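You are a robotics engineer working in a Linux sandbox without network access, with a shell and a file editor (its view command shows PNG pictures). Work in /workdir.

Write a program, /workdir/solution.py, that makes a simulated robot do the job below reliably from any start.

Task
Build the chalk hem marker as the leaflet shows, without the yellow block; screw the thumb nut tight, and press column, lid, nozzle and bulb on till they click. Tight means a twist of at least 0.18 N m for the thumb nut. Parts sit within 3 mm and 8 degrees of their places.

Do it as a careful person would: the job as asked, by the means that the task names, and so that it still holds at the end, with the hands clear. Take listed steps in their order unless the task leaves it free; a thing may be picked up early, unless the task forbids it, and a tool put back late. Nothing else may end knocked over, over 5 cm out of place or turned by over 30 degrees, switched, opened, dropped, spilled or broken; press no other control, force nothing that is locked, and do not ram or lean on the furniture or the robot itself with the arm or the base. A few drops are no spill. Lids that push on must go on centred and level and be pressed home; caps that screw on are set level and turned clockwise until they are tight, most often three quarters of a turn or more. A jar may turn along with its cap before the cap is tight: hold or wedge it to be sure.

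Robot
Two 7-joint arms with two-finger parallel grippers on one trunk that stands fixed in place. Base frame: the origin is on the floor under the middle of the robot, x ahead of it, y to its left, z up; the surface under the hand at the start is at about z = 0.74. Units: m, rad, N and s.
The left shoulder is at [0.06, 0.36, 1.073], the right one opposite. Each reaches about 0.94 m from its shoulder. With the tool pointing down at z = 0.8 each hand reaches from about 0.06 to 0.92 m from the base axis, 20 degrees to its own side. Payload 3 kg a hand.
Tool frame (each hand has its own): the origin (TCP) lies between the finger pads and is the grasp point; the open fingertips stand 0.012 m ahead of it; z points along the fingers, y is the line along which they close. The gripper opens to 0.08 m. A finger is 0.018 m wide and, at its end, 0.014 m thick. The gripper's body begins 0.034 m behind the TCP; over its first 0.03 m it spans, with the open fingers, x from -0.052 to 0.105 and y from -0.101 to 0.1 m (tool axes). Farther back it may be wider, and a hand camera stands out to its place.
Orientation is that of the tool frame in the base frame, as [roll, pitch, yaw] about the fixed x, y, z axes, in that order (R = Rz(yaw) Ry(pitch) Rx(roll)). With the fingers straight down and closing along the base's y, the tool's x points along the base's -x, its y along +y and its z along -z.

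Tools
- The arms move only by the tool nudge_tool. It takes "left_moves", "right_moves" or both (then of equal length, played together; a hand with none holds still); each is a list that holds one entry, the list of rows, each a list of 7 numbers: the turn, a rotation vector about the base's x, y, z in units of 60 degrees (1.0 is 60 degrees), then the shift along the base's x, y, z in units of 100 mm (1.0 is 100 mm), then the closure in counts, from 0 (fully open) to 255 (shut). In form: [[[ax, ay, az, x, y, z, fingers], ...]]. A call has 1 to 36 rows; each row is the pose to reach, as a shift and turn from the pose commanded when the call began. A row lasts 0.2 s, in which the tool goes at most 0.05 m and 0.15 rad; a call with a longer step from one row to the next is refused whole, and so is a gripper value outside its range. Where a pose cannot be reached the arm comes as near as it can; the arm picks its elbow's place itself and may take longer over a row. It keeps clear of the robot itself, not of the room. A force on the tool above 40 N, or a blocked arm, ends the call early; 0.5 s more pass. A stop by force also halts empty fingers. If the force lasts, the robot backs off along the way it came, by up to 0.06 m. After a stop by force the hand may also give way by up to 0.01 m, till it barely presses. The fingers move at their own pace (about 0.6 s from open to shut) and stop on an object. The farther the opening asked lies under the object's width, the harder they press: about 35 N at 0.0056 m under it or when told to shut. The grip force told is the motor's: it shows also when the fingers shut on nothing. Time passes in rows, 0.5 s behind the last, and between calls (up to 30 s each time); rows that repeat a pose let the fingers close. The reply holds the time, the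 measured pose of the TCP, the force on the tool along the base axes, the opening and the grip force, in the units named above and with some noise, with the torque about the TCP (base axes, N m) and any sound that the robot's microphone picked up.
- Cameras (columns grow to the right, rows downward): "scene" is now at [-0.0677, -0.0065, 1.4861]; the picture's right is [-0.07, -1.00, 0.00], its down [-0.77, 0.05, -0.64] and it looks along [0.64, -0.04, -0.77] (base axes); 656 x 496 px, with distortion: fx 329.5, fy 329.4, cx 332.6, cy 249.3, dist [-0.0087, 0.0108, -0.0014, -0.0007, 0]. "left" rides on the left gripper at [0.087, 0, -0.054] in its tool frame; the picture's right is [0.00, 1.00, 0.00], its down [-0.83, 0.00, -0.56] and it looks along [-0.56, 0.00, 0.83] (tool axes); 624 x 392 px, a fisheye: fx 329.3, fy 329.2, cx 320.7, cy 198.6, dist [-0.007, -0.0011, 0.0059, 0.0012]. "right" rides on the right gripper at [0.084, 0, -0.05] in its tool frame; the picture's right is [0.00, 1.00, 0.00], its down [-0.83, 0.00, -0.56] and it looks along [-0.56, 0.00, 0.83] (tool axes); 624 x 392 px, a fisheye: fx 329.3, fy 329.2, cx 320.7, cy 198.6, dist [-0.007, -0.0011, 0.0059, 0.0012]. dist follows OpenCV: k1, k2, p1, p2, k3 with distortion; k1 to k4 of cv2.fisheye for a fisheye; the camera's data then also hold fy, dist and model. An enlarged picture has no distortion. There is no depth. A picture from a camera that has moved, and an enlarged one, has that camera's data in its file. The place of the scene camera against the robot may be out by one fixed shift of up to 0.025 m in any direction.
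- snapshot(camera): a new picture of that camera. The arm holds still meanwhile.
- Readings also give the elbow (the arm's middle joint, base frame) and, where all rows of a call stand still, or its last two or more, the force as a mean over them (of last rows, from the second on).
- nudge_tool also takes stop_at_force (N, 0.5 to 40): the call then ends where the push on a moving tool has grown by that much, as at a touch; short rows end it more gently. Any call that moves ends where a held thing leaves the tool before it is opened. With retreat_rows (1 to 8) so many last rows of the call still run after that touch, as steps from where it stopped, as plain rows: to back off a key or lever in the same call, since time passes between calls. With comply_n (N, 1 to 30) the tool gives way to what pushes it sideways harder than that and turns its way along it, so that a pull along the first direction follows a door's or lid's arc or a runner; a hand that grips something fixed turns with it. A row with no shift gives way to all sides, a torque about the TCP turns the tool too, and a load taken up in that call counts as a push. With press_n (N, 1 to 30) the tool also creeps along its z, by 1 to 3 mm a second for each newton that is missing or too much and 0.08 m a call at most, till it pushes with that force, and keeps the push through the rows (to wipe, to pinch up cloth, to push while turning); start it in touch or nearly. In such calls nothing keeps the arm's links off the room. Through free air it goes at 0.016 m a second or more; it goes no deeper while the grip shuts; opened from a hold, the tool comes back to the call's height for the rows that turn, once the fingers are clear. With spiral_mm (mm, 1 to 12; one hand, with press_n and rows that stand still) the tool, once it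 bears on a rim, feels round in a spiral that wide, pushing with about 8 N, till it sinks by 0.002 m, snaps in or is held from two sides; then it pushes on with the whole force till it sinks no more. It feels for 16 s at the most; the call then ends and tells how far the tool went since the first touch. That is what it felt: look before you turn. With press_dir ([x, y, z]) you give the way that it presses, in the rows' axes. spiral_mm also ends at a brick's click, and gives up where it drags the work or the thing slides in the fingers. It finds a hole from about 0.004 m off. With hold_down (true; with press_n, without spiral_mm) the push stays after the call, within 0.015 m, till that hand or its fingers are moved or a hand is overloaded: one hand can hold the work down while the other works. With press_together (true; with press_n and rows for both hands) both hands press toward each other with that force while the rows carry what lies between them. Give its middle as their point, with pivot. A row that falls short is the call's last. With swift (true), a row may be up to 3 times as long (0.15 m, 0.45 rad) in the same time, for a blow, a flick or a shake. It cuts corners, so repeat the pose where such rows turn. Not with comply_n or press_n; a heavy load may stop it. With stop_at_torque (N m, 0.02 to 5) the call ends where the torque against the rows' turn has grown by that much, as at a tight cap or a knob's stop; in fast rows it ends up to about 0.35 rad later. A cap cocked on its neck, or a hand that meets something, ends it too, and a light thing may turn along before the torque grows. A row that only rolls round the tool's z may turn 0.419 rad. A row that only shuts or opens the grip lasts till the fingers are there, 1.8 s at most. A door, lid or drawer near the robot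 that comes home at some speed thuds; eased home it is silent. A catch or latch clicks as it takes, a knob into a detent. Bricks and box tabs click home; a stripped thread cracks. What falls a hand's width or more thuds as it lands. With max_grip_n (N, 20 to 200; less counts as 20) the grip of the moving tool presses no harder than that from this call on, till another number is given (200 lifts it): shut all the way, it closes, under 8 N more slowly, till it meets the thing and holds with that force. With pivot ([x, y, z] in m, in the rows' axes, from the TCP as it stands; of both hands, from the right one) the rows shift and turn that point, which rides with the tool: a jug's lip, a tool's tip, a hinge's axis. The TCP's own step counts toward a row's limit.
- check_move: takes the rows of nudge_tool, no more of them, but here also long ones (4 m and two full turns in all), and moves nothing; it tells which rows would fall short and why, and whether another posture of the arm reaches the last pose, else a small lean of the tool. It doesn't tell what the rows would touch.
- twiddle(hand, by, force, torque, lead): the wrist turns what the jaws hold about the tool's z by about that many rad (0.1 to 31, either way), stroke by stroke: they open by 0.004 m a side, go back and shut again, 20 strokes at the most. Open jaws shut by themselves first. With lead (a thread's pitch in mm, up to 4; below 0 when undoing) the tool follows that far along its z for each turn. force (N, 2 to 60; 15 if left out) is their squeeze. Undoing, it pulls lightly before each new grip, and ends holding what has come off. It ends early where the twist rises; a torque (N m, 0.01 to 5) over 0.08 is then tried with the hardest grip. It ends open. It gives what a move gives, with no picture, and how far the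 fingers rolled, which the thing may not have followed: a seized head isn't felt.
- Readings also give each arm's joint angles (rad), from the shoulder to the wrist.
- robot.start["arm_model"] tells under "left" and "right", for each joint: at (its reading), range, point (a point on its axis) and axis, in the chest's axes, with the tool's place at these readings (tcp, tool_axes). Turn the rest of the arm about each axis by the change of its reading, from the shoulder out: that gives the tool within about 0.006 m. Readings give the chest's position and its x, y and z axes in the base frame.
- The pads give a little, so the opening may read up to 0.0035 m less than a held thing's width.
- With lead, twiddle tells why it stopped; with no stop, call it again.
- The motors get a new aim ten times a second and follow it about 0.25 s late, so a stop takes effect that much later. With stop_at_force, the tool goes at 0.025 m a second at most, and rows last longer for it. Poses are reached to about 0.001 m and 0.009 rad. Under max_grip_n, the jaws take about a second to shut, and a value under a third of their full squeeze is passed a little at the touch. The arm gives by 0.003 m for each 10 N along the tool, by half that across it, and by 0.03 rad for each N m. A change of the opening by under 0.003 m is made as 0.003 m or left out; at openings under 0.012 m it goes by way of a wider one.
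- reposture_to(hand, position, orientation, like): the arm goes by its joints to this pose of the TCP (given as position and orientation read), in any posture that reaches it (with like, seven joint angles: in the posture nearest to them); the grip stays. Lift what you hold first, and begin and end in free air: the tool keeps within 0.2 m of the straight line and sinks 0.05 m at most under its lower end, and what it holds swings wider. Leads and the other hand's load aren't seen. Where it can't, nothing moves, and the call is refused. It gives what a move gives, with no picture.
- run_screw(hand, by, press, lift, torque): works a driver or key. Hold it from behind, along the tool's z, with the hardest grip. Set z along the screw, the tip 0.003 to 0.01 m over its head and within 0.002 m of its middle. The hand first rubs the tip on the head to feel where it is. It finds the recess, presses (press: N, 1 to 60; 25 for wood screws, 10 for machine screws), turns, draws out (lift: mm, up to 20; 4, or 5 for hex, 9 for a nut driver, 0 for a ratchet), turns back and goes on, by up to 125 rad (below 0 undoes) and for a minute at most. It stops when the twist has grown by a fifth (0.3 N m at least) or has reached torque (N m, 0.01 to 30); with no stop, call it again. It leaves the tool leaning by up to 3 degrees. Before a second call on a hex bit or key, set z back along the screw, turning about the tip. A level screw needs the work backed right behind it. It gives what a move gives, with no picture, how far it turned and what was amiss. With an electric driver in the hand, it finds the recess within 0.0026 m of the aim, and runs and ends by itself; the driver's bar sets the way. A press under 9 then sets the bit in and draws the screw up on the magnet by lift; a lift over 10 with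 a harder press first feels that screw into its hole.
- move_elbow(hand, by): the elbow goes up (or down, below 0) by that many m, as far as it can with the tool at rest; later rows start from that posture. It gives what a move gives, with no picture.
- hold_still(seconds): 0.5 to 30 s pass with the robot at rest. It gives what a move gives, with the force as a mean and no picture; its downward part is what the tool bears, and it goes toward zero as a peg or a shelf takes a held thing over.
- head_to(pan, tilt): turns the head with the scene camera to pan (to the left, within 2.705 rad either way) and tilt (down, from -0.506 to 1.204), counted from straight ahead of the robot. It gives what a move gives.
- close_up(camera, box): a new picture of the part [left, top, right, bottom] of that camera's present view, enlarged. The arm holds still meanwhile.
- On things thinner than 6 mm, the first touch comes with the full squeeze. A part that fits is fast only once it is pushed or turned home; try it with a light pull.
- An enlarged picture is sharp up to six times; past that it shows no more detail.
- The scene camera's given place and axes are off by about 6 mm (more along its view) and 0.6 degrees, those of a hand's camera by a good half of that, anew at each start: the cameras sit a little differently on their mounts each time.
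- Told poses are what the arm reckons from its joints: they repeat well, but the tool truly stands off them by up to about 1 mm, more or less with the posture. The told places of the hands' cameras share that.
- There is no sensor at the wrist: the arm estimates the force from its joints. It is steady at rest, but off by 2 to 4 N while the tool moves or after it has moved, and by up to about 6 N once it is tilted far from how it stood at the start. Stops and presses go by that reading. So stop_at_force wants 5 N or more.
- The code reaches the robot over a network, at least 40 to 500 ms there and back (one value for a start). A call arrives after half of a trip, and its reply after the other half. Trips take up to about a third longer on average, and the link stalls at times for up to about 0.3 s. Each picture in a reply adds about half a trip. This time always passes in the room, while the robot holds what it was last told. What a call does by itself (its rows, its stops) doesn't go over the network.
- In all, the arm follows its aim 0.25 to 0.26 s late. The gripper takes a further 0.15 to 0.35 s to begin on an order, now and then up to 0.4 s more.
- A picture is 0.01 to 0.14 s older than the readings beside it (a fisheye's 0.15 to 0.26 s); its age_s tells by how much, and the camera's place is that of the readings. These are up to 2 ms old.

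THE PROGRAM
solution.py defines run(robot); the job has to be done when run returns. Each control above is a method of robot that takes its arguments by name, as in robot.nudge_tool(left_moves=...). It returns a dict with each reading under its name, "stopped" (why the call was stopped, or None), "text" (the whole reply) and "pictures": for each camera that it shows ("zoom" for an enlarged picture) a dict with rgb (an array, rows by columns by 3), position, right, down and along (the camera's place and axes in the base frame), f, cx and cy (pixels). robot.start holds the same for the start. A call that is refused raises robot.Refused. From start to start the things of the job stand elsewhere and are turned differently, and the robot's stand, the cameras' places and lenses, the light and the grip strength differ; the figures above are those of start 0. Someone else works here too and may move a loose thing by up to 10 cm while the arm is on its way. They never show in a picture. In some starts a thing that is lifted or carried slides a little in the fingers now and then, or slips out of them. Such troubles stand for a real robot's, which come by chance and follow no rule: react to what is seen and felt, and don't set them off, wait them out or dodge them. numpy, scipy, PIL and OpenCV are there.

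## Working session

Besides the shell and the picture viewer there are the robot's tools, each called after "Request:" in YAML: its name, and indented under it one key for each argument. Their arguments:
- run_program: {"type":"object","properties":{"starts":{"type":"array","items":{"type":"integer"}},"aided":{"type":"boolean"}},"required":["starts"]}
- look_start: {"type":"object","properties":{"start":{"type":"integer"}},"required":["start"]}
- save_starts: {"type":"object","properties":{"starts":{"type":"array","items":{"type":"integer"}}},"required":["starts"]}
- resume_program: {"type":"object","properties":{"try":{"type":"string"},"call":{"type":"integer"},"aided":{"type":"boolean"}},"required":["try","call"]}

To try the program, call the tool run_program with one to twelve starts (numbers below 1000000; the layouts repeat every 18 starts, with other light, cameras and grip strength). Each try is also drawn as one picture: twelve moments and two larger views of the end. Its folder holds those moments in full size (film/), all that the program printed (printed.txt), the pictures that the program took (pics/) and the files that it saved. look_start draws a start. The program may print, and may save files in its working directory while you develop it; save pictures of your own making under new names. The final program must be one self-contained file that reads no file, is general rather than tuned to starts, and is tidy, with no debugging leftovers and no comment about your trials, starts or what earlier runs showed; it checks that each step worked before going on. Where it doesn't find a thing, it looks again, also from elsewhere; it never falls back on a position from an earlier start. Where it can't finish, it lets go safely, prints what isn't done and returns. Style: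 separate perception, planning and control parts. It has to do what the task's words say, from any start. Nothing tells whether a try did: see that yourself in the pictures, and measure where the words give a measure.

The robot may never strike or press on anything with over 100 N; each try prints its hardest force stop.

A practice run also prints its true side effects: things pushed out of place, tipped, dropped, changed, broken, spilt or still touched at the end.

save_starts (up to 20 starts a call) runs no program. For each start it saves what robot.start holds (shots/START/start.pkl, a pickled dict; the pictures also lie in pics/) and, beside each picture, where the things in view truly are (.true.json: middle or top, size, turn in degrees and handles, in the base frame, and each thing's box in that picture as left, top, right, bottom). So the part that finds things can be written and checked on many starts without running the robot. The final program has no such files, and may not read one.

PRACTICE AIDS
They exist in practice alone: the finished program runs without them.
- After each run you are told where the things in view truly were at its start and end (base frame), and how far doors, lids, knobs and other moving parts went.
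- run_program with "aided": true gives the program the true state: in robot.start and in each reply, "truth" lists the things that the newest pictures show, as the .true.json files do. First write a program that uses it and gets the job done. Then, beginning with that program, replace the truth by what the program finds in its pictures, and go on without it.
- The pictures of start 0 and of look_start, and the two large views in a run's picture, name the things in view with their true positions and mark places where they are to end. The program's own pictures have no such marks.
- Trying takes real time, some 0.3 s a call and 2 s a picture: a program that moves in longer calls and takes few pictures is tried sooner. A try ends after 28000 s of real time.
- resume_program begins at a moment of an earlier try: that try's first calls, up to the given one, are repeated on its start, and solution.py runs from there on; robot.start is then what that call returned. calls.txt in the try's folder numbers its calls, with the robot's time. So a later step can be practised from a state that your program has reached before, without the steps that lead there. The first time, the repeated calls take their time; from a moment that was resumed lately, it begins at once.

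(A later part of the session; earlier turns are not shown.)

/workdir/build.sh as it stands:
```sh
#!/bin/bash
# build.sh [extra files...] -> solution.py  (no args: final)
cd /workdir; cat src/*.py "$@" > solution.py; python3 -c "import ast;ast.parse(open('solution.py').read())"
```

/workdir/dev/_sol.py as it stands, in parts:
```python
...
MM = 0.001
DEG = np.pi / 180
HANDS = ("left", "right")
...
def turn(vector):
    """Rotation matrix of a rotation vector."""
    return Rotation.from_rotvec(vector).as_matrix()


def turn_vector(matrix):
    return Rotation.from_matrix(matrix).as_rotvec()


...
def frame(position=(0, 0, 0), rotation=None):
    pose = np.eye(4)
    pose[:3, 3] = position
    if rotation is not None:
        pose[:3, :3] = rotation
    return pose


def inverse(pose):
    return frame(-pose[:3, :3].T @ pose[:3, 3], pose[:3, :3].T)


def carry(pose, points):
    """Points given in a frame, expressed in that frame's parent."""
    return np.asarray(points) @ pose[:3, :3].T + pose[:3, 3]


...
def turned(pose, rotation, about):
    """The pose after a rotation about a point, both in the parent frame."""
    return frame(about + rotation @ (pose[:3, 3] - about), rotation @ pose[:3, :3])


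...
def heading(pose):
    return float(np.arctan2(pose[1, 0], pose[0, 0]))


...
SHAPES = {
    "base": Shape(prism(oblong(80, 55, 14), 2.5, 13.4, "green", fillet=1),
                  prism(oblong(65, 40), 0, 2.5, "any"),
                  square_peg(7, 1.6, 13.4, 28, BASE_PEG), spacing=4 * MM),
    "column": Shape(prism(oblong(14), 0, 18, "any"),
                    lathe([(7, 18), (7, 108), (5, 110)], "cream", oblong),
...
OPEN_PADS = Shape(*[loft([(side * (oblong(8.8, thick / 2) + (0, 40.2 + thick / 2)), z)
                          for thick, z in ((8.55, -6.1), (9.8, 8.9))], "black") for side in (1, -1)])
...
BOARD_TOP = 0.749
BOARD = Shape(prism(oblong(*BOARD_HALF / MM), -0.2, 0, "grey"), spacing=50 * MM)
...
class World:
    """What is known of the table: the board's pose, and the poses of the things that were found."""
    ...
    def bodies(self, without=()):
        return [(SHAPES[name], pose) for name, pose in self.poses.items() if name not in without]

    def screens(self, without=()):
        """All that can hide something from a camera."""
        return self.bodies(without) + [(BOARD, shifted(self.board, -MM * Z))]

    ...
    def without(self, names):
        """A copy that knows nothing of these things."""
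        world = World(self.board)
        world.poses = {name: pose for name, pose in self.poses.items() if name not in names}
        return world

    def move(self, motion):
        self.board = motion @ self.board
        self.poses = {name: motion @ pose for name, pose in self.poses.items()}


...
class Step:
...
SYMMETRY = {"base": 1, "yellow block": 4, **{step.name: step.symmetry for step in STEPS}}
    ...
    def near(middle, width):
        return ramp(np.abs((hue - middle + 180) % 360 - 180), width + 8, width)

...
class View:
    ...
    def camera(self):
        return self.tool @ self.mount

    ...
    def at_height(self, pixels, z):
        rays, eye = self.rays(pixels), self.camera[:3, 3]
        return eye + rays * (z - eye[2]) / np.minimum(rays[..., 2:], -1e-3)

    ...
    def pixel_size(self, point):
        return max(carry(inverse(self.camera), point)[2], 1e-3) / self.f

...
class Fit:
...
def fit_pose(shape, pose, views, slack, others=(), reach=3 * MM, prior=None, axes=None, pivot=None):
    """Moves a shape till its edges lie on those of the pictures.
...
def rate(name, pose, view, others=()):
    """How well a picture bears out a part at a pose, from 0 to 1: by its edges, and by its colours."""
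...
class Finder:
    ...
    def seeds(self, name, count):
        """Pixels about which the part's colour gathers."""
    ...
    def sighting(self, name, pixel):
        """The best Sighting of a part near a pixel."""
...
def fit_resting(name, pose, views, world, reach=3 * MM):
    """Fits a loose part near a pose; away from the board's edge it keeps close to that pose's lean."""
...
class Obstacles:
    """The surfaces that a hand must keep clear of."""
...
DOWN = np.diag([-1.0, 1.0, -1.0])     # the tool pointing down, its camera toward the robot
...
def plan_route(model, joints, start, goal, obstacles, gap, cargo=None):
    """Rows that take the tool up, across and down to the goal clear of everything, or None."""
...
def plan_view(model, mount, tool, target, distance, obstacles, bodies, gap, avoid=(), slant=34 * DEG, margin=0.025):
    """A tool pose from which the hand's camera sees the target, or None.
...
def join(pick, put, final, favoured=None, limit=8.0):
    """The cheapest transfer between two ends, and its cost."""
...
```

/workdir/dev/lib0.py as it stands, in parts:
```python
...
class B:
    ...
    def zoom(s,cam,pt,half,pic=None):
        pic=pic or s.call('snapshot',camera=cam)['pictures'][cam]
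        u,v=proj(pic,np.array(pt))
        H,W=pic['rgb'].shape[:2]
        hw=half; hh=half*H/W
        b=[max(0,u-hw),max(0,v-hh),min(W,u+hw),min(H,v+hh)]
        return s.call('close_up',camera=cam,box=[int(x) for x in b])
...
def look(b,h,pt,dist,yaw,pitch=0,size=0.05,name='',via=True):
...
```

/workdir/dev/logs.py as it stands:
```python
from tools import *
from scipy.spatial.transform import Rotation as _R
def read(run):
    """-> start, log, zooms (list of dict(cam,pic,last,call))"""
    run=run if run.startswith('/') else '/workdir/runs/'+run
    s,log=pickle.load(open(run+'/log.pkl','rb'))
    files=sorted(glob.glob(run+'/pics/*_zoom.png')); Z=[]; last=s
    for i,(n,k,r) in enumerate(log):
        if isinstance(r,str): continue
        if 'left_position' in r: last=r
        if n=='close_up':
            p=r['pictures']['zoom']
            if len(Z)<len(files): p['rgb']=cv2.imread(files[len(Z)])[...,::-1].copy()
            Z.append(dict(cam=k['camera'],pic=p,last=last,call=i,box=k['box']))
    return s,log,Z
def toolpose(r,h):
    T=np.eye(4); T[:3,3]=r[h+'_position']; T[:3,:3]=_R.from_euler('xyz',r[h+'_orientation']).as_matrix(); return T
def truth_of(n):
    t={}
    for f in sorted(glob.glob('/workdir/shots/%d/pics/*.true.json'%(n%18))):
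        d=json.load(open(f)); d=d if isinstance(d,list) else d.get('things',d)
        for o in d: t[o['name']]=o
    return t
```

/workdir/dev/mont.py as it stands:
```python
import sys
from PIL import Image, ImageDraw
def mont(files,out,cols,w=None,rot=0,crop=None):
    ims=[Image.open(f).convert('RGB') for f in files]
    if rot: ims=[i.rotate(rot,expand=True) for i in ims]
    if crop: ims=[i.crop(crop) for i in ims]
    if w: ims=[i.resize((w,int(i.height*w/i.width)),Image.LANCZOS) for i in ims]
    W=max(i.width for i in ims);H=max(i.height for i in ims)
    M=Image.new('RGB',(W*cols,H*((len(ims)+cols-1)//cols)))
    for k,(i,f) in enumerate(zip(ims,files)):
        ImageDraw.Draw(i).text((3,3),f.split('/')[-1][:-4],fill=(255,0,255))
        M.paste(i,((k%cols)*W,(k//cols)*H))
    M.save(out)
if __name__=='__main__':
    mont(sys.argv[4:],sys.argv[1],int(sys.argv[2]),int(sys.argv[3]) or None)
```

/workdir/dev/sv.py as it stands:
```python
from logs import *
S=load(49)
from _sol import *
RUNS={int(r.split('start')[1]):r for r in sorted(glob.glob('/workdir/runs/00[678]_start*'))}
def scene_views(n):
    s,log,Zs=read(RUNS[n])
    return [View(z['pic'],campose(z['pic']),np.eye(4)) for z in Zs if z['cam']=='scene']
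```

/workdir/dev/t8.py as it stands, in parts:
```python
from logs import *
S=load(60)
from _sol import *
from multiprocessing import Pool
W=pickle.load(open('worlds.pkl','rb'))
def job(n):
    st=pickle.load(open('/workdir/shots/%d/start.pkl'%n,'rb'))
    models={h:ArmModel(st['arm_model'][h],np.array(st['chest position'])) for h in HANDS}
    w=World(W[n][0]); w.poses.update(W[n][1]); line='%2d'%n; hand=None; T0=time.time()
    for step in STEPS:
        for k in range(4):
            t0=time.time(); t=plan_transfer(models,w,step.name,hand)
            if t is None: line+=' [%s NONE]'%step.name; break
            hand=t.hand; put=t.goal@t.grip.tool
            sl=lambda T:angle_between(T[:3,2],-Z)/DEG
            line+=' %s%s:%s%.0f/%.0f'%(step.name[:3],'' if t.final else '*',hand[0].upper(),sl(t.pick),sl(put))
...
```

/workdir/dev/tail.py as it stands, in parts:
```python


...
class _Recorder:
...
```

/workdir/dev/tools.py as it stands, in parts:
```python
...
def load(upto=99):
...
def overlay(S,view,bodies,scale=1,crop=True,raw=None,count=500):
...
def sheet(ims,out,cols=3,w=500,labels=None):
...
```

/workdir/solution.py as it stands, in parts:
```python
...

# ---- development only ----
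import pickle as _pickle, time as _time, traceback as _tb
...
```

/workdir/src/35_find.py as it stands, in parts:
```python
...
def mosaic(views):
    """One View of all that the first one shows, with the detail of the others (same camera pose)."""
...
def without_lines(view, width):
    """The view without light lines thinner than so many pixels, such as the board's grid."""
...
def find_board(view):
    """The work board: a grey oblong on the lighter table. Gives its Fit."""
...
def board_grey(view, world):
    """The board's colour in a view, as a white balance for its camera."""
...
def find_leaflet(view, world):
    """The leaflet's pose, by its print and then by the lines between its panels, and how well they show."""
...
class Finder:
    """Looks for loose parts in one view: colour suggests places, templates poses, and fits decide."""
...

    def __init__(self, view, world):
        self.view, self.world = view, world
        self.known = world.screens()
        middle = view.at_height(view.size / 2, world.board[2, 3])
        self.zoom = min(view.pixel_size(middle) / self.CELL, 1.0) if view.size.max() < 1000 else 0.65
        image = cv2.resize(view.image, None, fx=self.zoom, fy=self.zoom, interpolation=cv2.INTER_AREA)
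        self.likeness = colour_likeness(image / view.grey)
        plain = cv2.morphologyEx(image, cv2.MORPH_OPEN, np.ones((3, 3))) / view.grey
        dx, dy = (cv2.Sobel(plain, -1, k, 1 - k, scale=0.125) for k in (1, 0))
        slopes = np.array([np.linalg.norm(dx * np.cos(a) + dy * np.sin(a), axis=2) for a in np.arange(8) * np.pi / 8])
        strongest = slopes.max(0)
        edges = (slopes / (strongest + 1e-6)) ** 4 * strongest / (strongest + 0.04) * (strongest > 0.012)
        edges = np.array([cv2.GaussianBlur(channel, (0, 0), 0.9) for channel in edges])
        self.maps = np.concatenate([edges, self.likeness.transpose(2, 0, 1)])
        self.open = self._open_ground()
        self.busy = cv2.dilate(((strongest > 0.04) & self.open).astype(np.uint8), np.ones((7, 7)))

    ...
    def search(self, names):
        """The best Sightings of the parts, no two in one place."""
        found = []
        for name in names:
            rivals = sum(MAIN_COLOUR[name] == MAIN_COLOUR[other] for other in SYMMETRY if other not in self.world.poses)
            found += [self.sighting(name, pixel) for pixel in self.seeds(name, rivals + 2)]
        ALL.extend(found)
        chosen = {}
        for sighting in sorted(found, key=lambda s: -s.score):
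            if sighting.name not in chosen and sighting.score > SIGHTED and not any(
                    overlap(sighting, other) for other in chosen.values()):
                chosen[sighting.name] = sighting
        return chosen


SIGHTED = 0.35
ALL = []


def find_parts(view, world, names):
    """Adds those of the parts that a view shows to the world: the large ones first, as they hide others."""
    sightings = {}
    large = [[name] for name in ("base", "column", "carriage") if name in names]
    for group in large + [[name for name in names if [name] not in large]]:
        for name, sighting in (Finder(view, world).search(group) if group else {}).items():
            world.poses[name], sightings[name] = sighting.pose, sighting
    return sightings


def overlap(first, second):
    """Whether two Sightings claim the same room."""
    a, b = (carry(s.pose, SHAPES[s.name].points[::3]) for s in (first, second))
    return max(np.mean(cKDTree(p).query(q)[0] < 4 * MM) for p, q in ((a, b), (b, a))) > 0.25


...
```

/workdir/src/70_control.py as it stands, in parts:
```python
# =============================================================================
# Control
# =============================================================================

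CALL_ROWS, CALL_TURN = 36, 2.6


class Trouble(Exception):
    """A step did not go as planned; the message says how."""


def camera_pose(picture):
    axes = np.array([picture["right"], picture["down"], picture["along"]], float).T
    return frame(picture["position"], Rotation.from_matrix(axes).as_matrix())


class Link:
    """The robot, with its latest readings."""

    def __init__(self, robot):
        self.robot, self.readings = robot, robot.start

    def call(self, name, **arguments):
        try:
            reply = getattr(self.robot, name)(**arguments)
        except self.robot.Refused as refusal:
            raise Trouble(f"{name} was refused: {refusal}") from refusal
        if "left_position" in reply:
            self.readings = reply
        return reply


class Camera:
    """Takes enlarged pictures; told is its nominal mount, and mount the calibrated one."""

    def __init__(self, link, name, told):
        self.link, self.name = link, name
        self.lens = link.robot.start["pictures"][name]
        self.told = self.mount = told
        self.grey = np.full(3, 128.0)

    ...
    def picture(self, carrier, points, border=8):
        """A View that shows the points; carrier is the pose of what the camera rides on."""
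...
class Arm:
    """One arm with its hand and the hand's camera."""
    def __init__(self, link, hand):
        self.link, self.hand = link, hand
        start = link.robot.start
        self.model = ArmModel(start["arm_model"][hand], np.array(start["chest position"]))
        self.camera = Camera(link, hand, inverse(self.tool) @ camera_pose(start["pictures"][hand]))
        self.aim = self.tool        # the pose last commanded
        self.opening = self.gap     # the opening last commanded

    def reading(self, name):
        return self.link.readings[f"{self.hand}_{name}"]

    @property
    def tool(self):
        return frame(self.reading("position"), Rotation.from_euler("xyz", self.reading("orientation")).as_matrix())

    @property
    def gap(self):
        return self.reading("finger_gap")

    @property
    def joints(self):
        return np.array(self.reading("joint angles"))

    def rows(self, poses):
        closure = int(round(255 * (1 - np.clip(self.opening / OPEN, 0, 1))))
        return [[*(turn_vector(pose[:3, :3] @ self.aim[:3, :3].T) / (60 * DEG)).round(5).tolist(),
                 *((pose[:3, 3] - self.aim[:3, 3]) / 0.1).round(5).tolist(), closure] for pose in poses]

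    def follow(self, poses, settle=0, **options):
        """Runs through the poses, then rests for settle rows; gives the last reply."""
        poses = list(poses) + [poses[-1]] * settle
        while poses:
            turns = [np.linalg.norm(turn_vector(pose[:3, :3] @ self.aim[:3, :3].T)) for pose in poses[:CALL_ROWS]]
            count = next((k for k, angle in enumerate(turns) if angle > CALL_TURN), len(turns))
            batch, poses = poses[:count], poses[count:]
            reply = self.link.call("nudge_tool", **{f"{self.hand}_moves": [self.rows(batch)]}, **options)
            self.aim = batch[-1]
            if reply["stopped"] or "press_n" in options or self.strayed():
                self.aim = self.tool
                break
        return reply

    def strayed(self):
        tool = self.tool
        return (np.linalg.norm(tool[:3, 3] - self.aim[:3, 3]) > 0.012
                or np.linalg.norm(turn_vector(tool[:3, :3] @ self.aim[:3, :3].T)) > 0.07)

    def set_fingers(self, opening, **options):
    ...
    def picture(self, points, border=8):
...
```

```bash
cd /workdir && cat dev/t6.py && python3 - <<'E'
import sys; sys.path.insert(0,'dev')
from logs import *
for n in range(18):
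    t=truth_of(n); st=pickle.load(open('/workdir/shots/%d/start.pkl'%n,'rb'))
    f=lambda k:'%s (%.2f %.2f) y%.0f t%.0f'%(k[:9],*t[k]['centre'][:2],t[k]['yaw'],t[k]['tilt'])
    print(n,f('hem marker work board'),f('hem marker base'),f('fan nozzle'),f('puffer bulb'),f('feed pipe'),st['head pan, tilt'])
print(t['fan nozzle'])
E
```

```text
from sv import *
ims=[];out={}
for n in range(18):
    m=mosaic(scene_views(n)); t=time.time(); f=find_board(m); tb=time.time()-t
    T=truth_of(n); o=T['hem marker work board']
    true=frame([*o['centre'][:2],BOARD_TOP],turn((o['yaw']+90)*DEG*Z))
    fix=frame([*o['centre'][:2],BOARD_TOP],turn(heading(f.pose)*Z))@inverse(f.pose)
    m.tool=fix@m.tool; w=World(fix@f.pose); m.grey=board_grey(m,w)
    t=time.time(); lp,ls=find_leaflet(m,w); l=Fit(lp,ls); o=T.get('hem marker leaflet',dict(centre=[0,0,0],yaw=0))
    print(n,'%.2f'%f.support,((f.pose-true)[:3,3]*1e3).round(),'tilt %.2f yaw %.1f'%(angle_between(f.pose[:3,2],Z)/DEG,(heading(f.pose)-heading(true))/DEG),m.grey.round(),'| %.2f'%l.support,(carry(inverse(l.pose),o['centre'])*1e3).round(),'%.1f'%(heading(l.pose)/DEG-o['yaw']-90),'%.1f %.1f s'%(tb,time.time()-t))
    w.poses['leaflet']=l.pose; m.image=m.image.astype(np.float16); out[n]=(m.__dict__,w.board,l.pose)
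    if 0: m.image=m.image.astype(np.float32); ims.append(overlay(S,m,[(LEAFLET_PRINT,l.pose)],1)[::-1,::-1])
pickle.dump(out,open('scenes.pkl','wb'))

0 hem marke (0.55 -0.03) y-90 t0 hem marke (0.59 -0.03) y-90 t0 fan nozzl (0.67 -0.38) y112 t90 puffer bu (0.69 -0.12) y142 t78 feed pipe (0.40 -0.28) y5 t0 [-0.066, 0.876]
1 hem marke (0.64 0.06) y-91 t0 hem marke (0.68 0.06) y-91 t0 fan nozzl (0.52 -0.28) y-173 t90 puffer bu (0.78 -0.10) y-110 t78 feed pipe (0.73 -0.27) y29 t0 [0.141, 0.824]
2 hem marke (0.60 -0.08) y-89 t0 hem marke (0.64 -0.08) y-89 t0 fan nozzl (0.73 -0.33) y106 t90 puffer bu (0.49 -0.06) y-154 t78 feed pipe (0.50 -0.38) y3 t0 [-0.044, 0.834]
3 hem marke (0.49 0.01) y-90 t0 hem marke (0.53 0.01) y-90 t0 fan nozzl (0.37 -0.32) y90 t90 puffer bu (0.63 -0.17) y-76 t78 feed pipe (0.47 -0.35) y88 t0 [-0.089, 0.944]
4 hem marke (0.54 -0.05) y-91 t0 hem marke (0.58 -0.05) y-91 t0 fan nozzl (0.50 -0.43) y-158 t90 puffer bu (0.70 0.12) y-91 t78 feed pipe (0.51 -0.35) y-8 t0 [-0.115, 0.876]
5 hem marke (0.69 0.06) y-90 t0 hem marke (0.73 0.06) y-90 t0 fan nozzl (0.66 -0.17) y-74 t90 puffer bu (0.85 -0.07) y102 t78 feed pipe (0.86 -0.17) y165 t13 [0.033, 0.771]
6 hem marke (0.65 -0.04) y-90 t0 hem marke (0.68 -0.08) y-23 t0 fan nozzl (0.59 -0.45) y-78 t90 puffer bu (0.86 -0.23) y180 t78 feed pipe (0.51 -0.34) y125 t0 [-0.04, 0.81]
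7 hem marke (0.60 -0.05) y-87 t0 hem marke (0.56 0.03) y33 t0 fan nozzl (0.63 -0.35) y73 t90 puffer bu (0.75 0.11) y-38 t78 feed pipe (0.46 -0.26) y98 t14 [-0.101, 0.826]
8 hem marke (0.59 0.11) y-90 t0 hem marke (0.62 0.06) y103 t0 fan nozzl (0.50 -0.23) y-21 t90 puffer bu (0.77 -0.01) y69 t89 feed pipe (0.62 -0.18) y-169 t0 [0.073, 0.826]
9 hem marke (0.55 -0.04) y-90 t0 hem marke (0.58 -0.04) y-90 t0 fan nozzl (0.56 -0.31) y-2 t90 puffer bu (0.45 -0.03) y-5 t78 feed pipe (0.63 -0.38) y28 t0 [-0.061, 0.873]
10 hem marke (0.64 0.05) y-90 t0 hem marke (0.68 0.05) y-90 t0 fan nozzl (0.72 -0.29) y168 t90 puffer bu (0.86 0.07) y116 t73 feed pipe (0.50 -0.21) y-66 t0 [0.077, 0.801]
11 hem marke (0.55 0.01) y-90 t0 hem marke (0.58 0.01) y-90 t0 fan nozzl (0.53 -0.25) y-84 t90 puffer bu (0.78 -0.00) y-118 t75 feed pipe (0.52 -0.38) y151 t14 [-0.075, 0.869]
12 hem marke (0.50 -0.04) y-88 t0 hem marke (0.54 -0.04) y-88 t0 fan nozzl (0.60 -0.37) y-176 t90 puffer bu (0.62 -0.12) y129 t78 feed pipe (0.35 -0.28) y-174 t0 [-0.164, 0.937]
13 hem marke (0.65 0.12) y-88 t0 hem marke (0.69 0.12) y-88 t0 fan nozzl (0.60 -0.17) y133 t90 puffer bu (0.61 -0.06) y-105 t78 feed pipe (0.80 -0.12) y-171 t0 [0.094, 0.78]
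14 hem marke (0.50 -0.01) y-90 t0 hem marke (0.54 -0.01) y-90 t0 fan nozzl (0.66 -0.30) y0 t76 puffer bu (0.47 -0.13) y176 t78 feed pipe (0.38 -0.35) y-64 t0 [-0.058, 0.916]
15 hem marke (0.50 -0.05) y-88 t0 hem marke (0.54 -0.05) y-88 t0 fan nozzl (0.41 -0.30) y93 t90 puffer bu (0.38 -0.17) y-152 t78 feed pipe (0.59 -0.37) y87 t0 [-0.089, 0.93]
16 hem marke (0.69 -0.05) y-90 t0 hem marke (0.73 -0.05) y-90 t0 fan nozzl (0.78 -0.42) y72 t90 puffer bu (0.83 -0.17) y70 t78 feed pipe (0.69 -0.27) y-175 t0 [-0.105, 0.815]
17 hem marke (0.55 -0.04) y-90 t0 hem marke (0.58 -0.04) y-90 t0 fan nozzl (0.56 -0.41) y13 t90 puffer bu (0.69 0.06) y-163 t78 feed pipe (0.57 -0.26) y-171 t0 [-0.059, 0.86]
{'name': 'fan nozzle', 'centre': [0.558, -0.407, 0.76], 'size': [0.026, 0.045, 0.049], 'yaw': 13.0, 'tilt': 90, 'foot_top_z': [0.745, 0.775], 'box': [449, 231, 474, 247]}
```

```bash
cd /workdir && python3 - <<'E'
s=open('src/35_find.py').read()
s=s.replace('''    def __init__(self, view, world):
        self.view, self.world = view, world
        self.known = world.screens()
        middle = view.at_height(view.size / 2, world.board[2, 3])
        self.zoom = min(view.pixel_size(middle) / self.CELL, 1.0) if view.size.max() < 1000 else 0.65
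''','''    def __init__(self, view, world, focus):
        self.view, self.world = view, world
        self.known = world.screens()
        self.zoom = min(view.pixel_size(focus) / self.CELL, 1.0)
''')
s=s.replace('''def find_parts(view, world, names):''','''def find_parts(view, world, names, focus):''')
s=s.replace('Finder(view, world).search(group)','Finder(view, world, focus).search(group)')
s=s.replace('''        ALL.extend(found)\n''','').replace('ALL = []\n','')
s=s.replace('''def overlap(first''','''def calibrate_mount(view):
    """Where a hand's camera truly sits, from a view of the open pads in the tool's frame. Gives a Fit of the mount."""
    told = view.mount
    fits = [fit_pose(OPEN_PADS, frame(depth * MM * told[:3, 2]), [view], [0.006] * 6, reach=5 * MM,
                     prior=np.eye(4), pivot=told[:3, 3]) for depth in (-12, -6, 0, 6, 12)]
    best = max(fits, key=lambda fit: fit.support)
    return Fit(inverse(best.pose) @ told, best.support)


def overlap(first''')
open('src/35_find.py','w').write(s)
s=open('src/70_control.py').read()
s=s.replace('''        self.opening = self.gap     # the opening last commanded
''','''        self.opening = self.gap     # the opening last commanded
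        self.cargo = None           # the shape of what it holds, and that part's pose in the tool's frame
        self.parking = frame((0.36, np.sign(self.model.shoulder[1]) * 0.48, 1.08), DOWN)
''')
s=s.replace('''    def rows(self, poses):''','''    @property
    def parked(self):
        return np.linalg.norm((self.tool - self.parking)[:3, 3]) < 0.03

    def rows(self, poses):''')
s=s.replace('''    def strayed(self):
        tool = self.tool
        return (np.linalg.norm(tool[:3, 3] - self.aim[:3, 3]) > 0.012
                or np.linalg.norm(turn_vector(tool[:3, :3] @ self.aim[:3, :3].T)) > 0.07)
''','''    def near(self, pose, shift=0.012, angle=0.07):
        tool = self.tool
        return (np.linalg.norm(tool[:3, 3] - pose[:3, 3]) < shift
                and np.linalg.norm(turn_vector(tool[:3, :3] @ pose[:3, :3].T)) < angle)
''').replace('or self.strayed():','or not self.near(self.aim):')
s+='''class Rig:
    """Both arms, moved one at a time and clear of all that is known of the table."""

    def __init__(self, robot):
        self.link = Link(robot)
        self.arms = {hand: Arm(self.link, hand) for hand in HANDS}
        self.models = {hand: arm.model for hand, arm in self.arms.items()}
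        self.scene = Camera(self.link, "scene", camera_pose(robot.start["pictures"]["scene"]))
        self.world = World(frame((0.6, 0, BOARD_TOP)))

    def go(self, arm, goal):
        """Takes a hand to a pose and lets it come to rest there; the other hand is parked first."""
        self.park(but=arm)
        self.travel(arm, goal, SETTLE)

    def park(self, but=None):
        for arm in self.arms.values():
            if arm is not but and not arm.parked:
                self.travel(arm, arm.parking, 1)

    def travel(self, arm, goal, settle):
        for _ in range(3):
            obstacles = Obstacles(self.world)
            rows = plan_route(arm.model, arm.joints, arm.aim, goal, obstacles, arm.gap, arm.cargo)
            if rows is None:
                break
            if arm.follow(rows, settle)["stopped"]:
                raise Trouble(f"the {arm.hand} hand was stopped on its way")
            if arm.near(goal, 3 * MM, 0.02):
                return
        raise Trouble(f"the {arm.hand} hand finds no way to where it is needed")


'''
s=s.replace('CALL_ROWS, CALL_TURN = 36, 2.6','CALL_ROWS, CALL_TURN = 36, 2.6      # the most that one call takes\nSETTLE = 4                          # rows of rest before a picture')
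open('src/70_control.py','w').write(s)
open('src/80_look.py','w').write('''# =============================================================================
# Looking: cameras taken to where they see what is wanted
# =============================================================================

def box_points(middle, half):
    return middle + np.array(list(itertools.product((-1, 1), repeat=3))) * half


def levelled(board):
    return frame((*board[:2, 3], BOARD_TOP), turn(heading(board) * Z))


class Lookout:
    """Keeps the world up to date."""

    def __init__(self, rig):
        self.rig, self.world = rig, rig.world

    def overview(self):
        """A sharp view of the whole table from the scene camera."""
        self.rig.park()
        regions = [box_points((0.125, 0, 0), (0.375, 0.5, 0)) + np.repeat([0, 0.28], 4)[:, None] * Z]
        regions += [box_points((x, y, 0), (0.15, 0.17, 0)) for x in (-0.12, 0.12) for y in (0.33, 0, -0.33)]
        view = mosaic([self.rig.scene.picture(np.eye(4), carry(self.world.board, region), 2) for region in regions])
        view.grey = self.rig.scene.grey = board_grey(view, self.world)
        return view

    def survey(self):
        """Finds the board, the leaflet and the parts, and brings the three cameras to agree."""
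        world, scene = self.world, self.rig.scene
        self.rig.park()
        rough = find_board(scene.picture(np.eye(4), box_points((0.62, 0, BOARD_TOP), (0.32, 0.62, 0)))).pose
        world.move(levelled(rough) @ inverse(world.board))
        view = self.overview()
        board = find_board(view).pose
        world.move(levelled(board) @ inverse(world.board))
        scene.mount = view.mount = world.board @ inverse(board) @ scene.mount
        world.poses["leaflet"] = find_leaflet(view, world)[0]
        find_parts(view, world, list(SYMMETRY), world.board[:3, 3])
        if "base" not in world.poses:
            raise Trouble("the base is not in sight")
        self.register()

    def register(self):
        """Calibrates the hands' cameras, and moves the world to where they see the base and the board."""
        world, views = self.world, []
        for arm in self.rig.arms.values():
            self.view_from(arm, world.middle("base"), 0.27, ["base"], [view.camera[:3, 2] for view in views])
            wide = arm.picture(carry(world.board, box_points((0, 0, 0), (0.17, 0.41, 0))))
            arm.camera.grey = wide.grey = board_grey(wide, world)
            self.calibrate(arm)
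            wide.mount = arm.camera.mount
            close = arm.picture(box_points(world.middle("base"), (0.11, 0.11, 0.01)))
            views += [wide, close]
        found = Finder(close, world.without(["base"]), world.middle("base")).search(["base"])
        if not found:
            raise Trouble("the hands do not see the base")
        slack = [3 * MM] * 3 + [0.1 * DEG, 0.1 * DEG, 2 * DEG]
        base = fit_pose(SHAPES["base"], frame(found["base"].pose[:3, 3], turn(heading(found["base"].pose) * Z)),
                        views[1::2], slack, world.screens(["base"])).pose
        motion = frame(base[:3, 3] - world.poses["base"][:3, 3])
        motion[2, 3] = base[2, 3] - world.board[2, 3]
        board = fit_pose(BOARD, motion @ world.board, [without_lines(view, 5) for view in views[::2]],
                         [1 * MM] * 3 + [0.1 * DEG, 0.1 * DEG, 1 * DEG], world.bodies(), 6 * MM, pivot=carry(inverse(world.board), base[:3, 3])).pose
        motion = turned(motion, turn((heading(board) - heading(world.board)) * Z), base[:3, 3])
        world.move(motion)
        world.poses["base"] = base
        self.rig.scene.mount = motion @ self.rig.scene.mount

    def calibrate(self, arm):
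        view = arm.picture(carry(arm.tool, box_points((0, 0, 0.002), (0.012, 0.056, 0.012))))
        view.tool, view.hand_bodies = np.eye(4), []
        fit = calibrate_mount(view)
        print(f"{arm.hand} camera: support {fit.support:.2f}", ((inverse(arm.camera.told) @ fit.pose)[:3, 3] / MM).round(1))
        arm.camera.mount = fit.pose

    def view_from(self, arm, target, distance, subjects, avoid=(), slant=34 * DEG):
        """Takes a hand to where its camera sees a target on the subjects."""
        pose = plan_view(arm.model, arm.camera.mount, arm.tool, target, distance, Obstacles(self.world),
                         self.world.bodies(subjects), arm.gap, avoid, slant)
        if pose is None:
            raise Trouble(f"the {arm.hand} hand has no view of the {subjects[0]}")
        self.rig.go(arm, pose)


''')
E
cat > dev/x_parts.py <<'E'
import pickle
def run(robot):
    rig=Rig(robot); look=Lookout(rig); w=rig.world
    look.survey()
    T={o['name']:o for o in robot.start['truth']}
    NAMES={'hem marker base':'base','blue gauge block':'blue block','red gauge block':'red block','yellow gauge block':'yellow block','marker carriage':'carriage','top sleeve':'sleeve','chalk jar':'jar','chalk sieve':'sieve','feed pipe':'pipe','scale column':'column','thumb nut':'nut','jar lid':'lid','fan nozzle':'nozzle','puffer bulb':'bulb'}
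    print(' '.join('%s %s'%(NAMES[k][:3],((w.middle(NAMES[k])-o['centre'])*1e3).round().astype(int)) for k,o in T.items() if k in NAMES and NAMES[k] in w.poses), 'board z %.4f'%w.board[2,3])
    rec=[]
    for name in sorted(SYMMETRY,key=lambda n:w.middle(n)[1]):
        if name in ('base','yellow block'): continue
        arm=rig.arms['left' if w.middle(name)[1]>0 else 'right']; avoid=[]
        for sl in (20,50,60)+((40,) if name in('carriage','nozzle') else ()):
            try: look.view_from(arm,w.middle(name),0.13+0.5*SHAPES[name].radius,[name],avoid,sl*DEG)
            except Trouble as t: print(t,arm.joints); continue
            v=arm.picture(carry(w.poses[name],SHAPES[name].corners),14); avoid.append(v.camera[:3,2])
            rec.append((name,arm.hand,len(REC.log)-1,v.tool,v.mount,v.grey,arm.gap))
    rig.park()
    pickle.dump((rec,w.board,w.poses),open('parts.pkl','wb'))
E
./build.sh dev/x_parts.py dev/tail.py
```

```text
(no output)
```

Request:
run_program:
  starts: [0,14,17,11]
  aided: true

```text
start 0: the program ran to its end; ended at 203 s after 102 calls; force stops 0; side effects: none; picture: runs/009_start0/film.png
truly, at the start (base frame, m): hem marker base middle [0.588, -0.028, 0.763], turned -90.0 degrees; blue gauge block middle [0.426, 0.265, 0.763], turned -176.0 degrees; red gauge block middle [0.635, 0.377, 0.754], turned -15.0 degrees; marker carriage middle [0.436, -0.014, 0.764], turned -43.0 degrees; top sleeve middle [0.685, 0.12, 0.76], turned -51.0 degrees; chalk jar middle [0.408, -0.127, 0.77], turned -161.0 degrees; chalk sieve middle [0.588, -0.304, 0.755], turned -50.0 degrees; feed pipe middle [0.403, -0.281, 0.759], turned 5.0 degrees; scale column middle [0.638, 0.122, 0.811], turned -90.0 degrees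; thumb nut middle [0.523, 0.216, 0.754], turned 164.0 degrees; jar lid middle [0.422, -0.385, 0.756], turned 82.0 degrees; fan nozzle middle [0.672, -0.379, 0.76], turned 112.0 degrees; puffer bulb middle [0.693, -0.125, 0.766], turned 142.0 degrees; yellow gauge block middle [0.638, 0.212, 0.759], turned -80.0 degrees; hem marker work board middle [0.548, -0.028, 0.75], turned -90.0 degrees; hem marker leaflet middle [0.853, 0.059, 0.873], turned -85.0 degrees
truly, at the end (base frame, m): hem marker base middle [0.588, -0.028, 0.763], turned -90.0 degrees; blue gauge block middle [0.426, 0.265, 0.763], turned -176.0 degrees; red gauge block middle [0.635, 0.377, 0.754], turned -15.0 degrees; marker carriage middle [0.436, -0.014, 0.764], turned -43.0 degrees; top sleeve middle [0.685, 0.12, 0.76], turned -51.0 degrees; chalk jar middle [0.408, -0.127, 0.77], turned -161.0 degrees; chalk sieve middle [0.588, -0.304, 0.755], turned -50.0 degrees; feed pipe middle [0.403, -0.281, 0.759], turned 5.0 degrees; scale column middle [0.638, 0.122, 0.811], turned -90.0 degrees; thumb nut middle [0.523, 0.216, 0.754], turned 164.0 degrees; jar lid middle [0.422, -0.385, 0.756], turned 82.0 degrees; fan nozzle middle [0.672, -0.379, 0.76], turned 112.0 degrees; puffer bulb middle [0.693, -0.125, 0.766], turned 142.0 degrees
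left camera: support 0.80 [-4.5 -0.   1.6]
right camera: support 0.84 [  1.1   0.6 -13.3]
bas [1 0 0] blu [-1 -1  0] red [ 0  0 -1] car [-1 -1  0] sle [0 0 0] jar [ 1 -1 -1] sie [ 0 -1  0] pip [ 0  0 -1] col [0 0 0] nut [0 0 0] lid [ 0 -1  0] noz [ 1 -1 -1] bul [0 0 0] yel [0 0 0] board z 0.7486
real 278 s, cpu 20 s

start 14: the program ran to its end; ended at 209 s after 103 calls; force stops 0; side effects: none; picture: runs/009_start14/film.png
truly, at the start (base frame, m): hem marker base middle [0.537, -0.012, 0.763], turned -90.0 degrees; blue gauge block middle [0.547, 0.277, 0.763], turned 144.0 degrees; red gauge block middle [0.479, 0.329, 0.756], turned -178.0 degrees; marker carriage middle [0.349, 0.034, 0.764], turned 80.0 degrees; top sleeve middle [0.635, 0.075, 0.76], turned -82.0 degrees; chalk jar middle [0.348, -0.135, 0.77], turned -32.0 degrees; chalk sieve middle [0.459, -0.429, 0.75], turned 2.0 degrees; feed pipe middle [0.379, -0.353, 0.759], turned -64.0 degrees; scale column middle [0.587, 0.138, 0.811], turned -90.0 degrees; thumb nut middle [0.447, 0.196, 0.754], turned -178.0 degrees; jar lid middle [0.425, -0.263, 0.756], turned -166.0 degrees; fan nozzle middle [0.661, -0.298, 0.758], turned 0.0 degrees; puffer bulb middle [0.466, -0.132, 0.766], turned 176.0 degrees; yellow gauge block middle [0.586, 0.228, 0.759], turned -80.0 degrees; hem marker work board middle [0.497, -0.013, 0.75], turned -90.0 degrees; hem marker leaflet middle [0.85, -0.082, 0.873], turned -82.0 degrees
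truly, at the end (base frame, m): hem marker base middle [0.537, -0.012, 0.763], turned -90.0 degrees; blue gauge block middle [0.547, 0.277, 0.763], turned 144.0 degrees; red gauge block middle [0.479, 0.329, 0.756], turned -178.0 degrees; marker carriage middle [0.349, 0.034, 0.764], turned 80.0 degrees; top sleeve middle [0.635, 0.075, 0.76], turned -82.0 degrees; chalk jar middle [0.348, -0.135, 0.77], turned -32.0 degrees; chalk sieve middle [0.459, -0.429, 0.75], turned 2.0 degrees; feed pipe middle [0.379, -0.353, 0.759], turned -64.0 degrees; scale column middle [0.587, 0.138, 0.811], turned -90.0 degrees; thumb nut middle [0.447, 0.196, 0.754], turned -178.0 degrees; jar lid middle [0.425, -0.263, 0.756], turned -166.0 degrees; fan nozzle middle [0.661, -0.298, 0.758], turned 0.0 degrees; puffer bulb middle [0.466, -0.132, 0.766], turned 176.0 degrees
left camera: support 0.78 [-0.9  1.4  3.9]
right camera: support 0.84 [ 0.  -2.4 -9.5]
bas [ 0 -1  0] blu [ 1 -1  0] red [1 0 0] car [-3  1  2] sle [ 0 -1  0] jar [-1  0 -1] sie [ 0 -3 -4] pip [-3  0  0] col [ 0 -1  0] nut [1 0 0] lid [-3  0  0] noz [-4 -2  0] bul [-2 -1  0] yel [ 1 -1  0] board z 0.7489
real 284 s, cpu 20 s

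start 17: the program crashed; ended at 35 s after 19 calls; force stops 0; side effects: none; picture: runs/009_start17/film.png
truly, at the start (base frame, m): hem marker base middle [0.585, -0.04, 0.763], turned -90.0 degrees; blue gauge block middle [0.551, 0.276, 0.763], turned -9.0 degrees; red gauge block middle [0.555, 0.231, 0.756], turned -102.0 degrees; marker carriage middle [0.445, -0.083, 0.764], turned -113.0 degrees; top sleeve middle [0.442, 0.129, 0.76], turned -36.0 degrees; chalk jar middle [0.741, -0.2, 0.756], turned 91.0 degrees; chalk sieve middle [0.669, -0.386, 0.755], turned 107.0 degrees; feed pipe middle [0.573, -0.258, 0.759], turned -171.0 degrees; scale column middle [0.635, 0.11, 0.811], turned -90.0 degrees; thumb nut middle [0.443, 0.181, 0.754], turned -47.0 degrees; jar lid middle [0.53, -0.311, 0.756], turned -77.0 degrees; fan nozzle middle [0.558, -0.407, 0.76], turned 13.0 degrees; puffer bulb middle [0.688, 0.063, 0.766], turned -163.0 degrees; yellow gauge block middle [0.635, 0.2, 0.759], turned -80.0 degrees; hem marker work board middle [0.545, -0.04, 0.75], turned -90.0 degrees; hem marker leaflet middle [0.897, 0.022, 0.873], turned -86.0 degrees
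truly, at the end (base frame, m): hem marker base middle [0.585, -0.04, 0.763], turned -90.0 degrees; blue gauge block middle [0.551, 0.276, 0.763], turned -9.0 degrees; red gauge block middle [0.555, 0.231, 0.756], turned -102.0 degrees; marker carriage middle [0.445, -0.083, 0.764], turned -113.0 degrees; top sleeve middle [0.442, 0.129, 0.76], turned -36.0 degrees; chalk jar middle [0.741, -0.2, 0.756], turned 91.0 degrees; chalk sieve middle [0.669, -0.386, 0.755], turned 107.0 degrees; feed pipe middle [0.573, -0.258, 0.759], turned -171.0 degrees; scale column middle [0.635, 0.11, 0.811], turned -90.0 degrees; thumb nut middle [0.443, 0.181, 0.754], turned -47.0 degrees; jar lid middle [0.53, -0.311, 0.756], turned -77.0 degrees; fan nozzle middle [0.558, -0.407, 0.76], turned 13.0 degrees; puffer bulb middle [0.688, 0.063, 0.766], turned -163.0 degrees; hem marker work board middle [0.545, -0.04, 0.75], turned -90.0 degrees; hem marker leaflet middle [0.897, 0.022, 0.873], turned -86.0 degrees; yellow gauge block middle [0.635, 0.2, 0.759], turned -80.0 degrees
left camera: support 0.74 [-1.4  1.1  1. ]
right camera: support 0.76 [-1.2  4.6  7.4]
real 67 s, cpu 13 s
Traceback (most recent call last):
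  File "solution.py", line 1760, in run
    try: _run(rec)
         ~~~~^^^^^
  File "solution.py", line 1725, in run
    look.survey()
    ~~~~~~~~~~~^^
  File "solution.py", line 1678, in survey
    self.register()
    ~~~~~~~~~~~~~^^
  File "solution.py", line 1693, in register
    raise Trouble("the hands do not see the base")
<run_path>.Trouble: the hands do not see the base

start 11: the program crashed; ended at 34 s after 19 calls; force stops 0; side effects: none; picture: runs/009_start11/film.png
truly, at the start (base frame, m): hem marker base middle [0.585, 0.01, 0.763], turned -90.0 degrees; blue gauge block middle [0.694, 0.239, 0.763], turned -121.0 degrees; red gauge block middle [0.41, 0.296, 0.756], turned -44.0 degrees; marker carriage middle [0.425, 0.023, 0.764], turned -130.0 degrees; top sleeve middle [0.396, -0.08, 0.76], turned -150.0 degrees; chalk jar middle [0.393, -0.173, 0.77], turned -148.0 degrees; chalk sieve middle [0.469, -0.283, 0.755], turned -42.0 degrees; feed pipe middle [0.52, -0.383, 0.755], turned 151.0 degrees; scale column middle [0.635, 0.16, 0.811], turned -90.0 degrees; thumb nut middle [0.564, 0.237, 0.754], turned -19.0 degrees; jar lid middle [0.622, -0.372, 0.756], turned -145.0 degrees; fan nozzle middle [0.534, -0.253, 0.76], turned -84.0 degrees; puffer bulb middle [0.777, -0.002, 0.757], turned -118.0 degrees; hem marker work board middle [0.545, 0.01, 0.75], turned -90.0 degrees; yellow gauge block middle [0.635, 0.25, 0.759], turned -80.0 degrees; hem marker leaflet middle [0.896, -0.014, 0.873], turned -99.0 degrees
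truly, at the end (base frame, m): hem marker base middle [0.585, 0.01, 0.763], turned -90.0 degrees; blue gauge block middle [0.694, 0.239, 0.763], turned -121.0 degrees; red gauge block middle [0.41, 0.296, 0.756], turned -44.0 degrees; marker carriage middle [0.425, 0.023, 0.764], turned -130.0 degrees; top sleeve middle [0.396, -0.08, 0.76], turned -150.0 degrees; chalk jar middle [0.393, -0.173, 0.77], turned -148.0 degrees; chalk sieve middle [0.469, -0.283, 0.755], turned -42.0 degrees; feed pipe middle [0.52, -0.383, 0.755], turned 151.0 degrees; scale column middle [0.635, 0.16, 0.811], turned -90.0 degrees; thumb nut middle [0.564, 0.237, 0.754], turned -19.0 degrees; jar lid middle [0.622, -0.372, 0.756], turned -145.0 degrees; fan nozzle middle [0.534, -0.253, 0.76], turned -84.0 degrees; puffer bulb middle [0.777, -0.002, 0.757], turned -118.0 degrees; hem marker work board middle [0.545, 0.01, 0.75], turned -90.0 degrees; hem marker leaflet middle [0.896, -0.014, 0.873], turned -99.0 degrees; yellow gauge block middle [0.635, 0.25, 0.759], turned -80.0 degrees
left camera: support 0.79 [ 1.2 -1.6 -4.5]
right camera: support 0.84 [ 0.7  0.6 -3.5]
real 70 s, cpu 13 s
Traceback (most recent call last):
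  File "solution.py", line 1760, in run
    try: _run(rec)
         ~~~~^^^^^
  File "solution.py", line 1725, in run
    look.survey()
    ~~~~~~~~~~~^^
  File "solution.py", line 1678, in survey
    self.register()
    ~~~~~~~~~~~~~^^
  File "solution.py", line 1693, in register
    raise Trouble("the hands do not see the base")
<run_path>.Trouble: the hands do not see the base
```

```bash
cd /workdir/dev && python3 mont.py a.png 6 280 $(ls ../runs/009_start17/pics/*zoom.png | tail -6) $(ls ../runs/009_start11/pics/*zoom.png | tail -6) && python3 - <<'E'
import cv2,glob,numpy as np
for n in (17,11):
  for f in sorted(glob.glob('/workdir/runs/009_start%d/pics/*zoom.png'%n))[-6:]:
    print(f[-25:],np.median(cv2.imread(f)[...,::-1].reshape(-1,3),0))
E
```

```text
start17/pics/014_zoom.png [127. 121. 114.]
start17/pics/015_zoom.png [129. 130. 125.]
start17/pics/016_zoom.png [105. 115. 109.]
start17/pics/020_zoom.png [95. 98. 93.]
start17/pics/021_zoom.png [102. 103.  96.]
start17/pics/022_zoom.png [89. 95. 90.]
start11/pics/014_zoom.png [129. 123. 115.]
start11/pics/015_zoom.png [146. 147. 141.]
start11/pics/016_zoom.png [116. 126. 117.]
start11/pics/020_zoom.png [114. 111. 102.]
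start11/pics/021_zoom.png [113. 106.  95.]
start11/pics/022_zoom.png [120. 121. 111.]
```

View /workdir/dev/a.png

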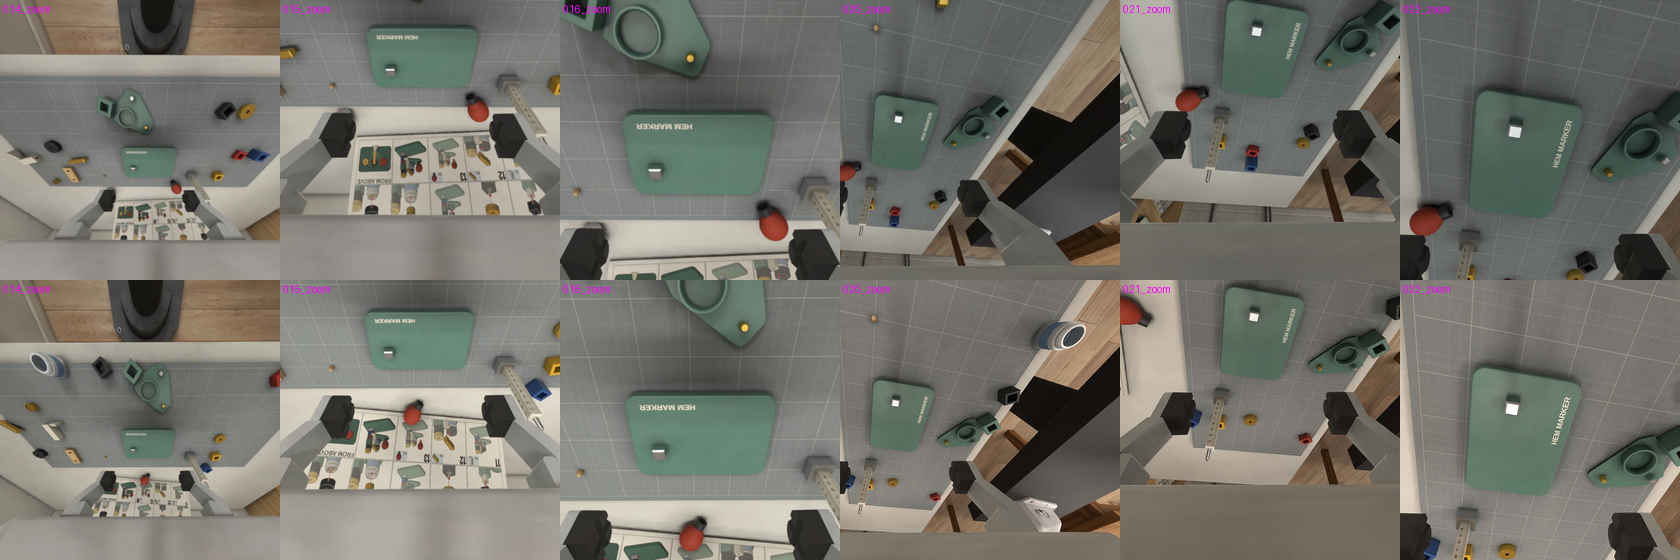

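```bash
cd /workdir/dev && cat > replay.py <<'E'
"""replay(run, upto=None, current=True) -> (module, exception): runs a try's solution (or the current one) on its logged replies."""
from logs import *
import types,traceback,os
class Done(BaseException): pass
class Robot:
    class Refused(Exception): pass
    def __init__(s,run,upto=None):
        s.start,s.log,Z=read(run); s.i=0; s.upto=upto or len(s.log)
    def __getattr__(s,name):
        def f(**k):
            if s.i>=s.upto: raise Done()
            n,kk,r=s.log[s.i]; s.i+=1
            if n!=name: print('diverged at',s.i,n,name); raise Done()
            if isinstance(r,str): raise s.Refused(r)
            return r
        return f
def replay(run,upto=None,current=False):
    path='/workdir/solution.py' if current else '/workdir/runs/%s/solution.py'%run
    src=open(path).read().split('# ---- development only ----')[0]
    m=types.ModuleType('sol'); sys.modules['sol']=m; exec(compile(src,path,'exec'),m.__dict__)
    r=Robot(run,upto); m.REC=r
    try: m.run(r)
    except BaseException as e:
        fr={}; tb=e.__traceback__
        while tb: fr[tb.tb_frame.f_code.co_name]=tb.tb_frame.f_locals; tb=tb.tb_next
        if not isinstance(e,Done): print('EXC',repr(e))
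        return m,fr
    return m,None
E
cat > t.py <<'E'
from replay import *
m,fr=replay('009_start17'); L=fr['register']; w=L['world']; v=L['close']
F=m.Finder(v,w.without(['base']),w.middle('base'))
print(F.open.mean(),F.zoom,v.grey,F.seeds('base',3))
cv2.imwrite('a.png',np.hstack([F.open*255,F.likeness[...,4]*255]))
for p in F.seeds('base',3): s=F.sighting('base',p); print(s.score,s.pose.round(3))
E
export OMP_NUM_THREADS=1 OPENBLAS_NUM_THREADS=1; python3 t.py
```

```text
left camera: support 0.74 [-1.4  1.1  1. ]
right camera: support 0.76 [-1.2  4.6  7.4]
EXC Trouble('the hands do not see the base')
0.8276509814971353 0.4370930427272955 [102.034134 105.84755  103.12778 ] [[258.52619226 393.50889441]]
0.3178478870143819 [[ 0.008  1.     0.006  0.584]
 [-1.     0.008  0.013 -0.045]
 [ 0.013 -0.006  1.     0.749]
 [ 0.     0.     0.     1.   ]][ WARN:0@13.099] global loadsave.cpp:1063 imwrite_ Unsupported depth image for selected encoder is fallbacked to CV_8U.
```

```bash
cd /workdir/dev && cat >> t.py <<'E'
ims=[overlay(m,v,[(m.SHAPES['base'],s.pose)],2),overlay(m,v,[(m.SHAPES['base'],w.poses['base'])],2)]
print(w.poses['base'].round(3)); 
for r in (3,6,10):
    p=m.fit_resting('base',s.pose,[v],w,r*1e-3); print(p[:3,3].round(4),m.rate('base',p,v,w.screens(['base'])))
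sheet(ims,'a.png',2,700)
E
python3 t.py 2>&1 | tail -8
```

```text
 [ 0.     0.     0.     1.   ]]
[[ 0.005  1.    -0.01   0.583]
 [-1.     0.005 -0.004 -0.039]
 [-0.004  0.01   1.     0.749]
 [ 0.     0.     0.     1.   ]]
[ 0.5836 -0.042   0.748 ] 0.45763651639139863
[ 0.5834 -0.0375  0.7479] 0.759149595601325
[ 0.5834 -0.0375  0.7479] 0.7584004872897869
```

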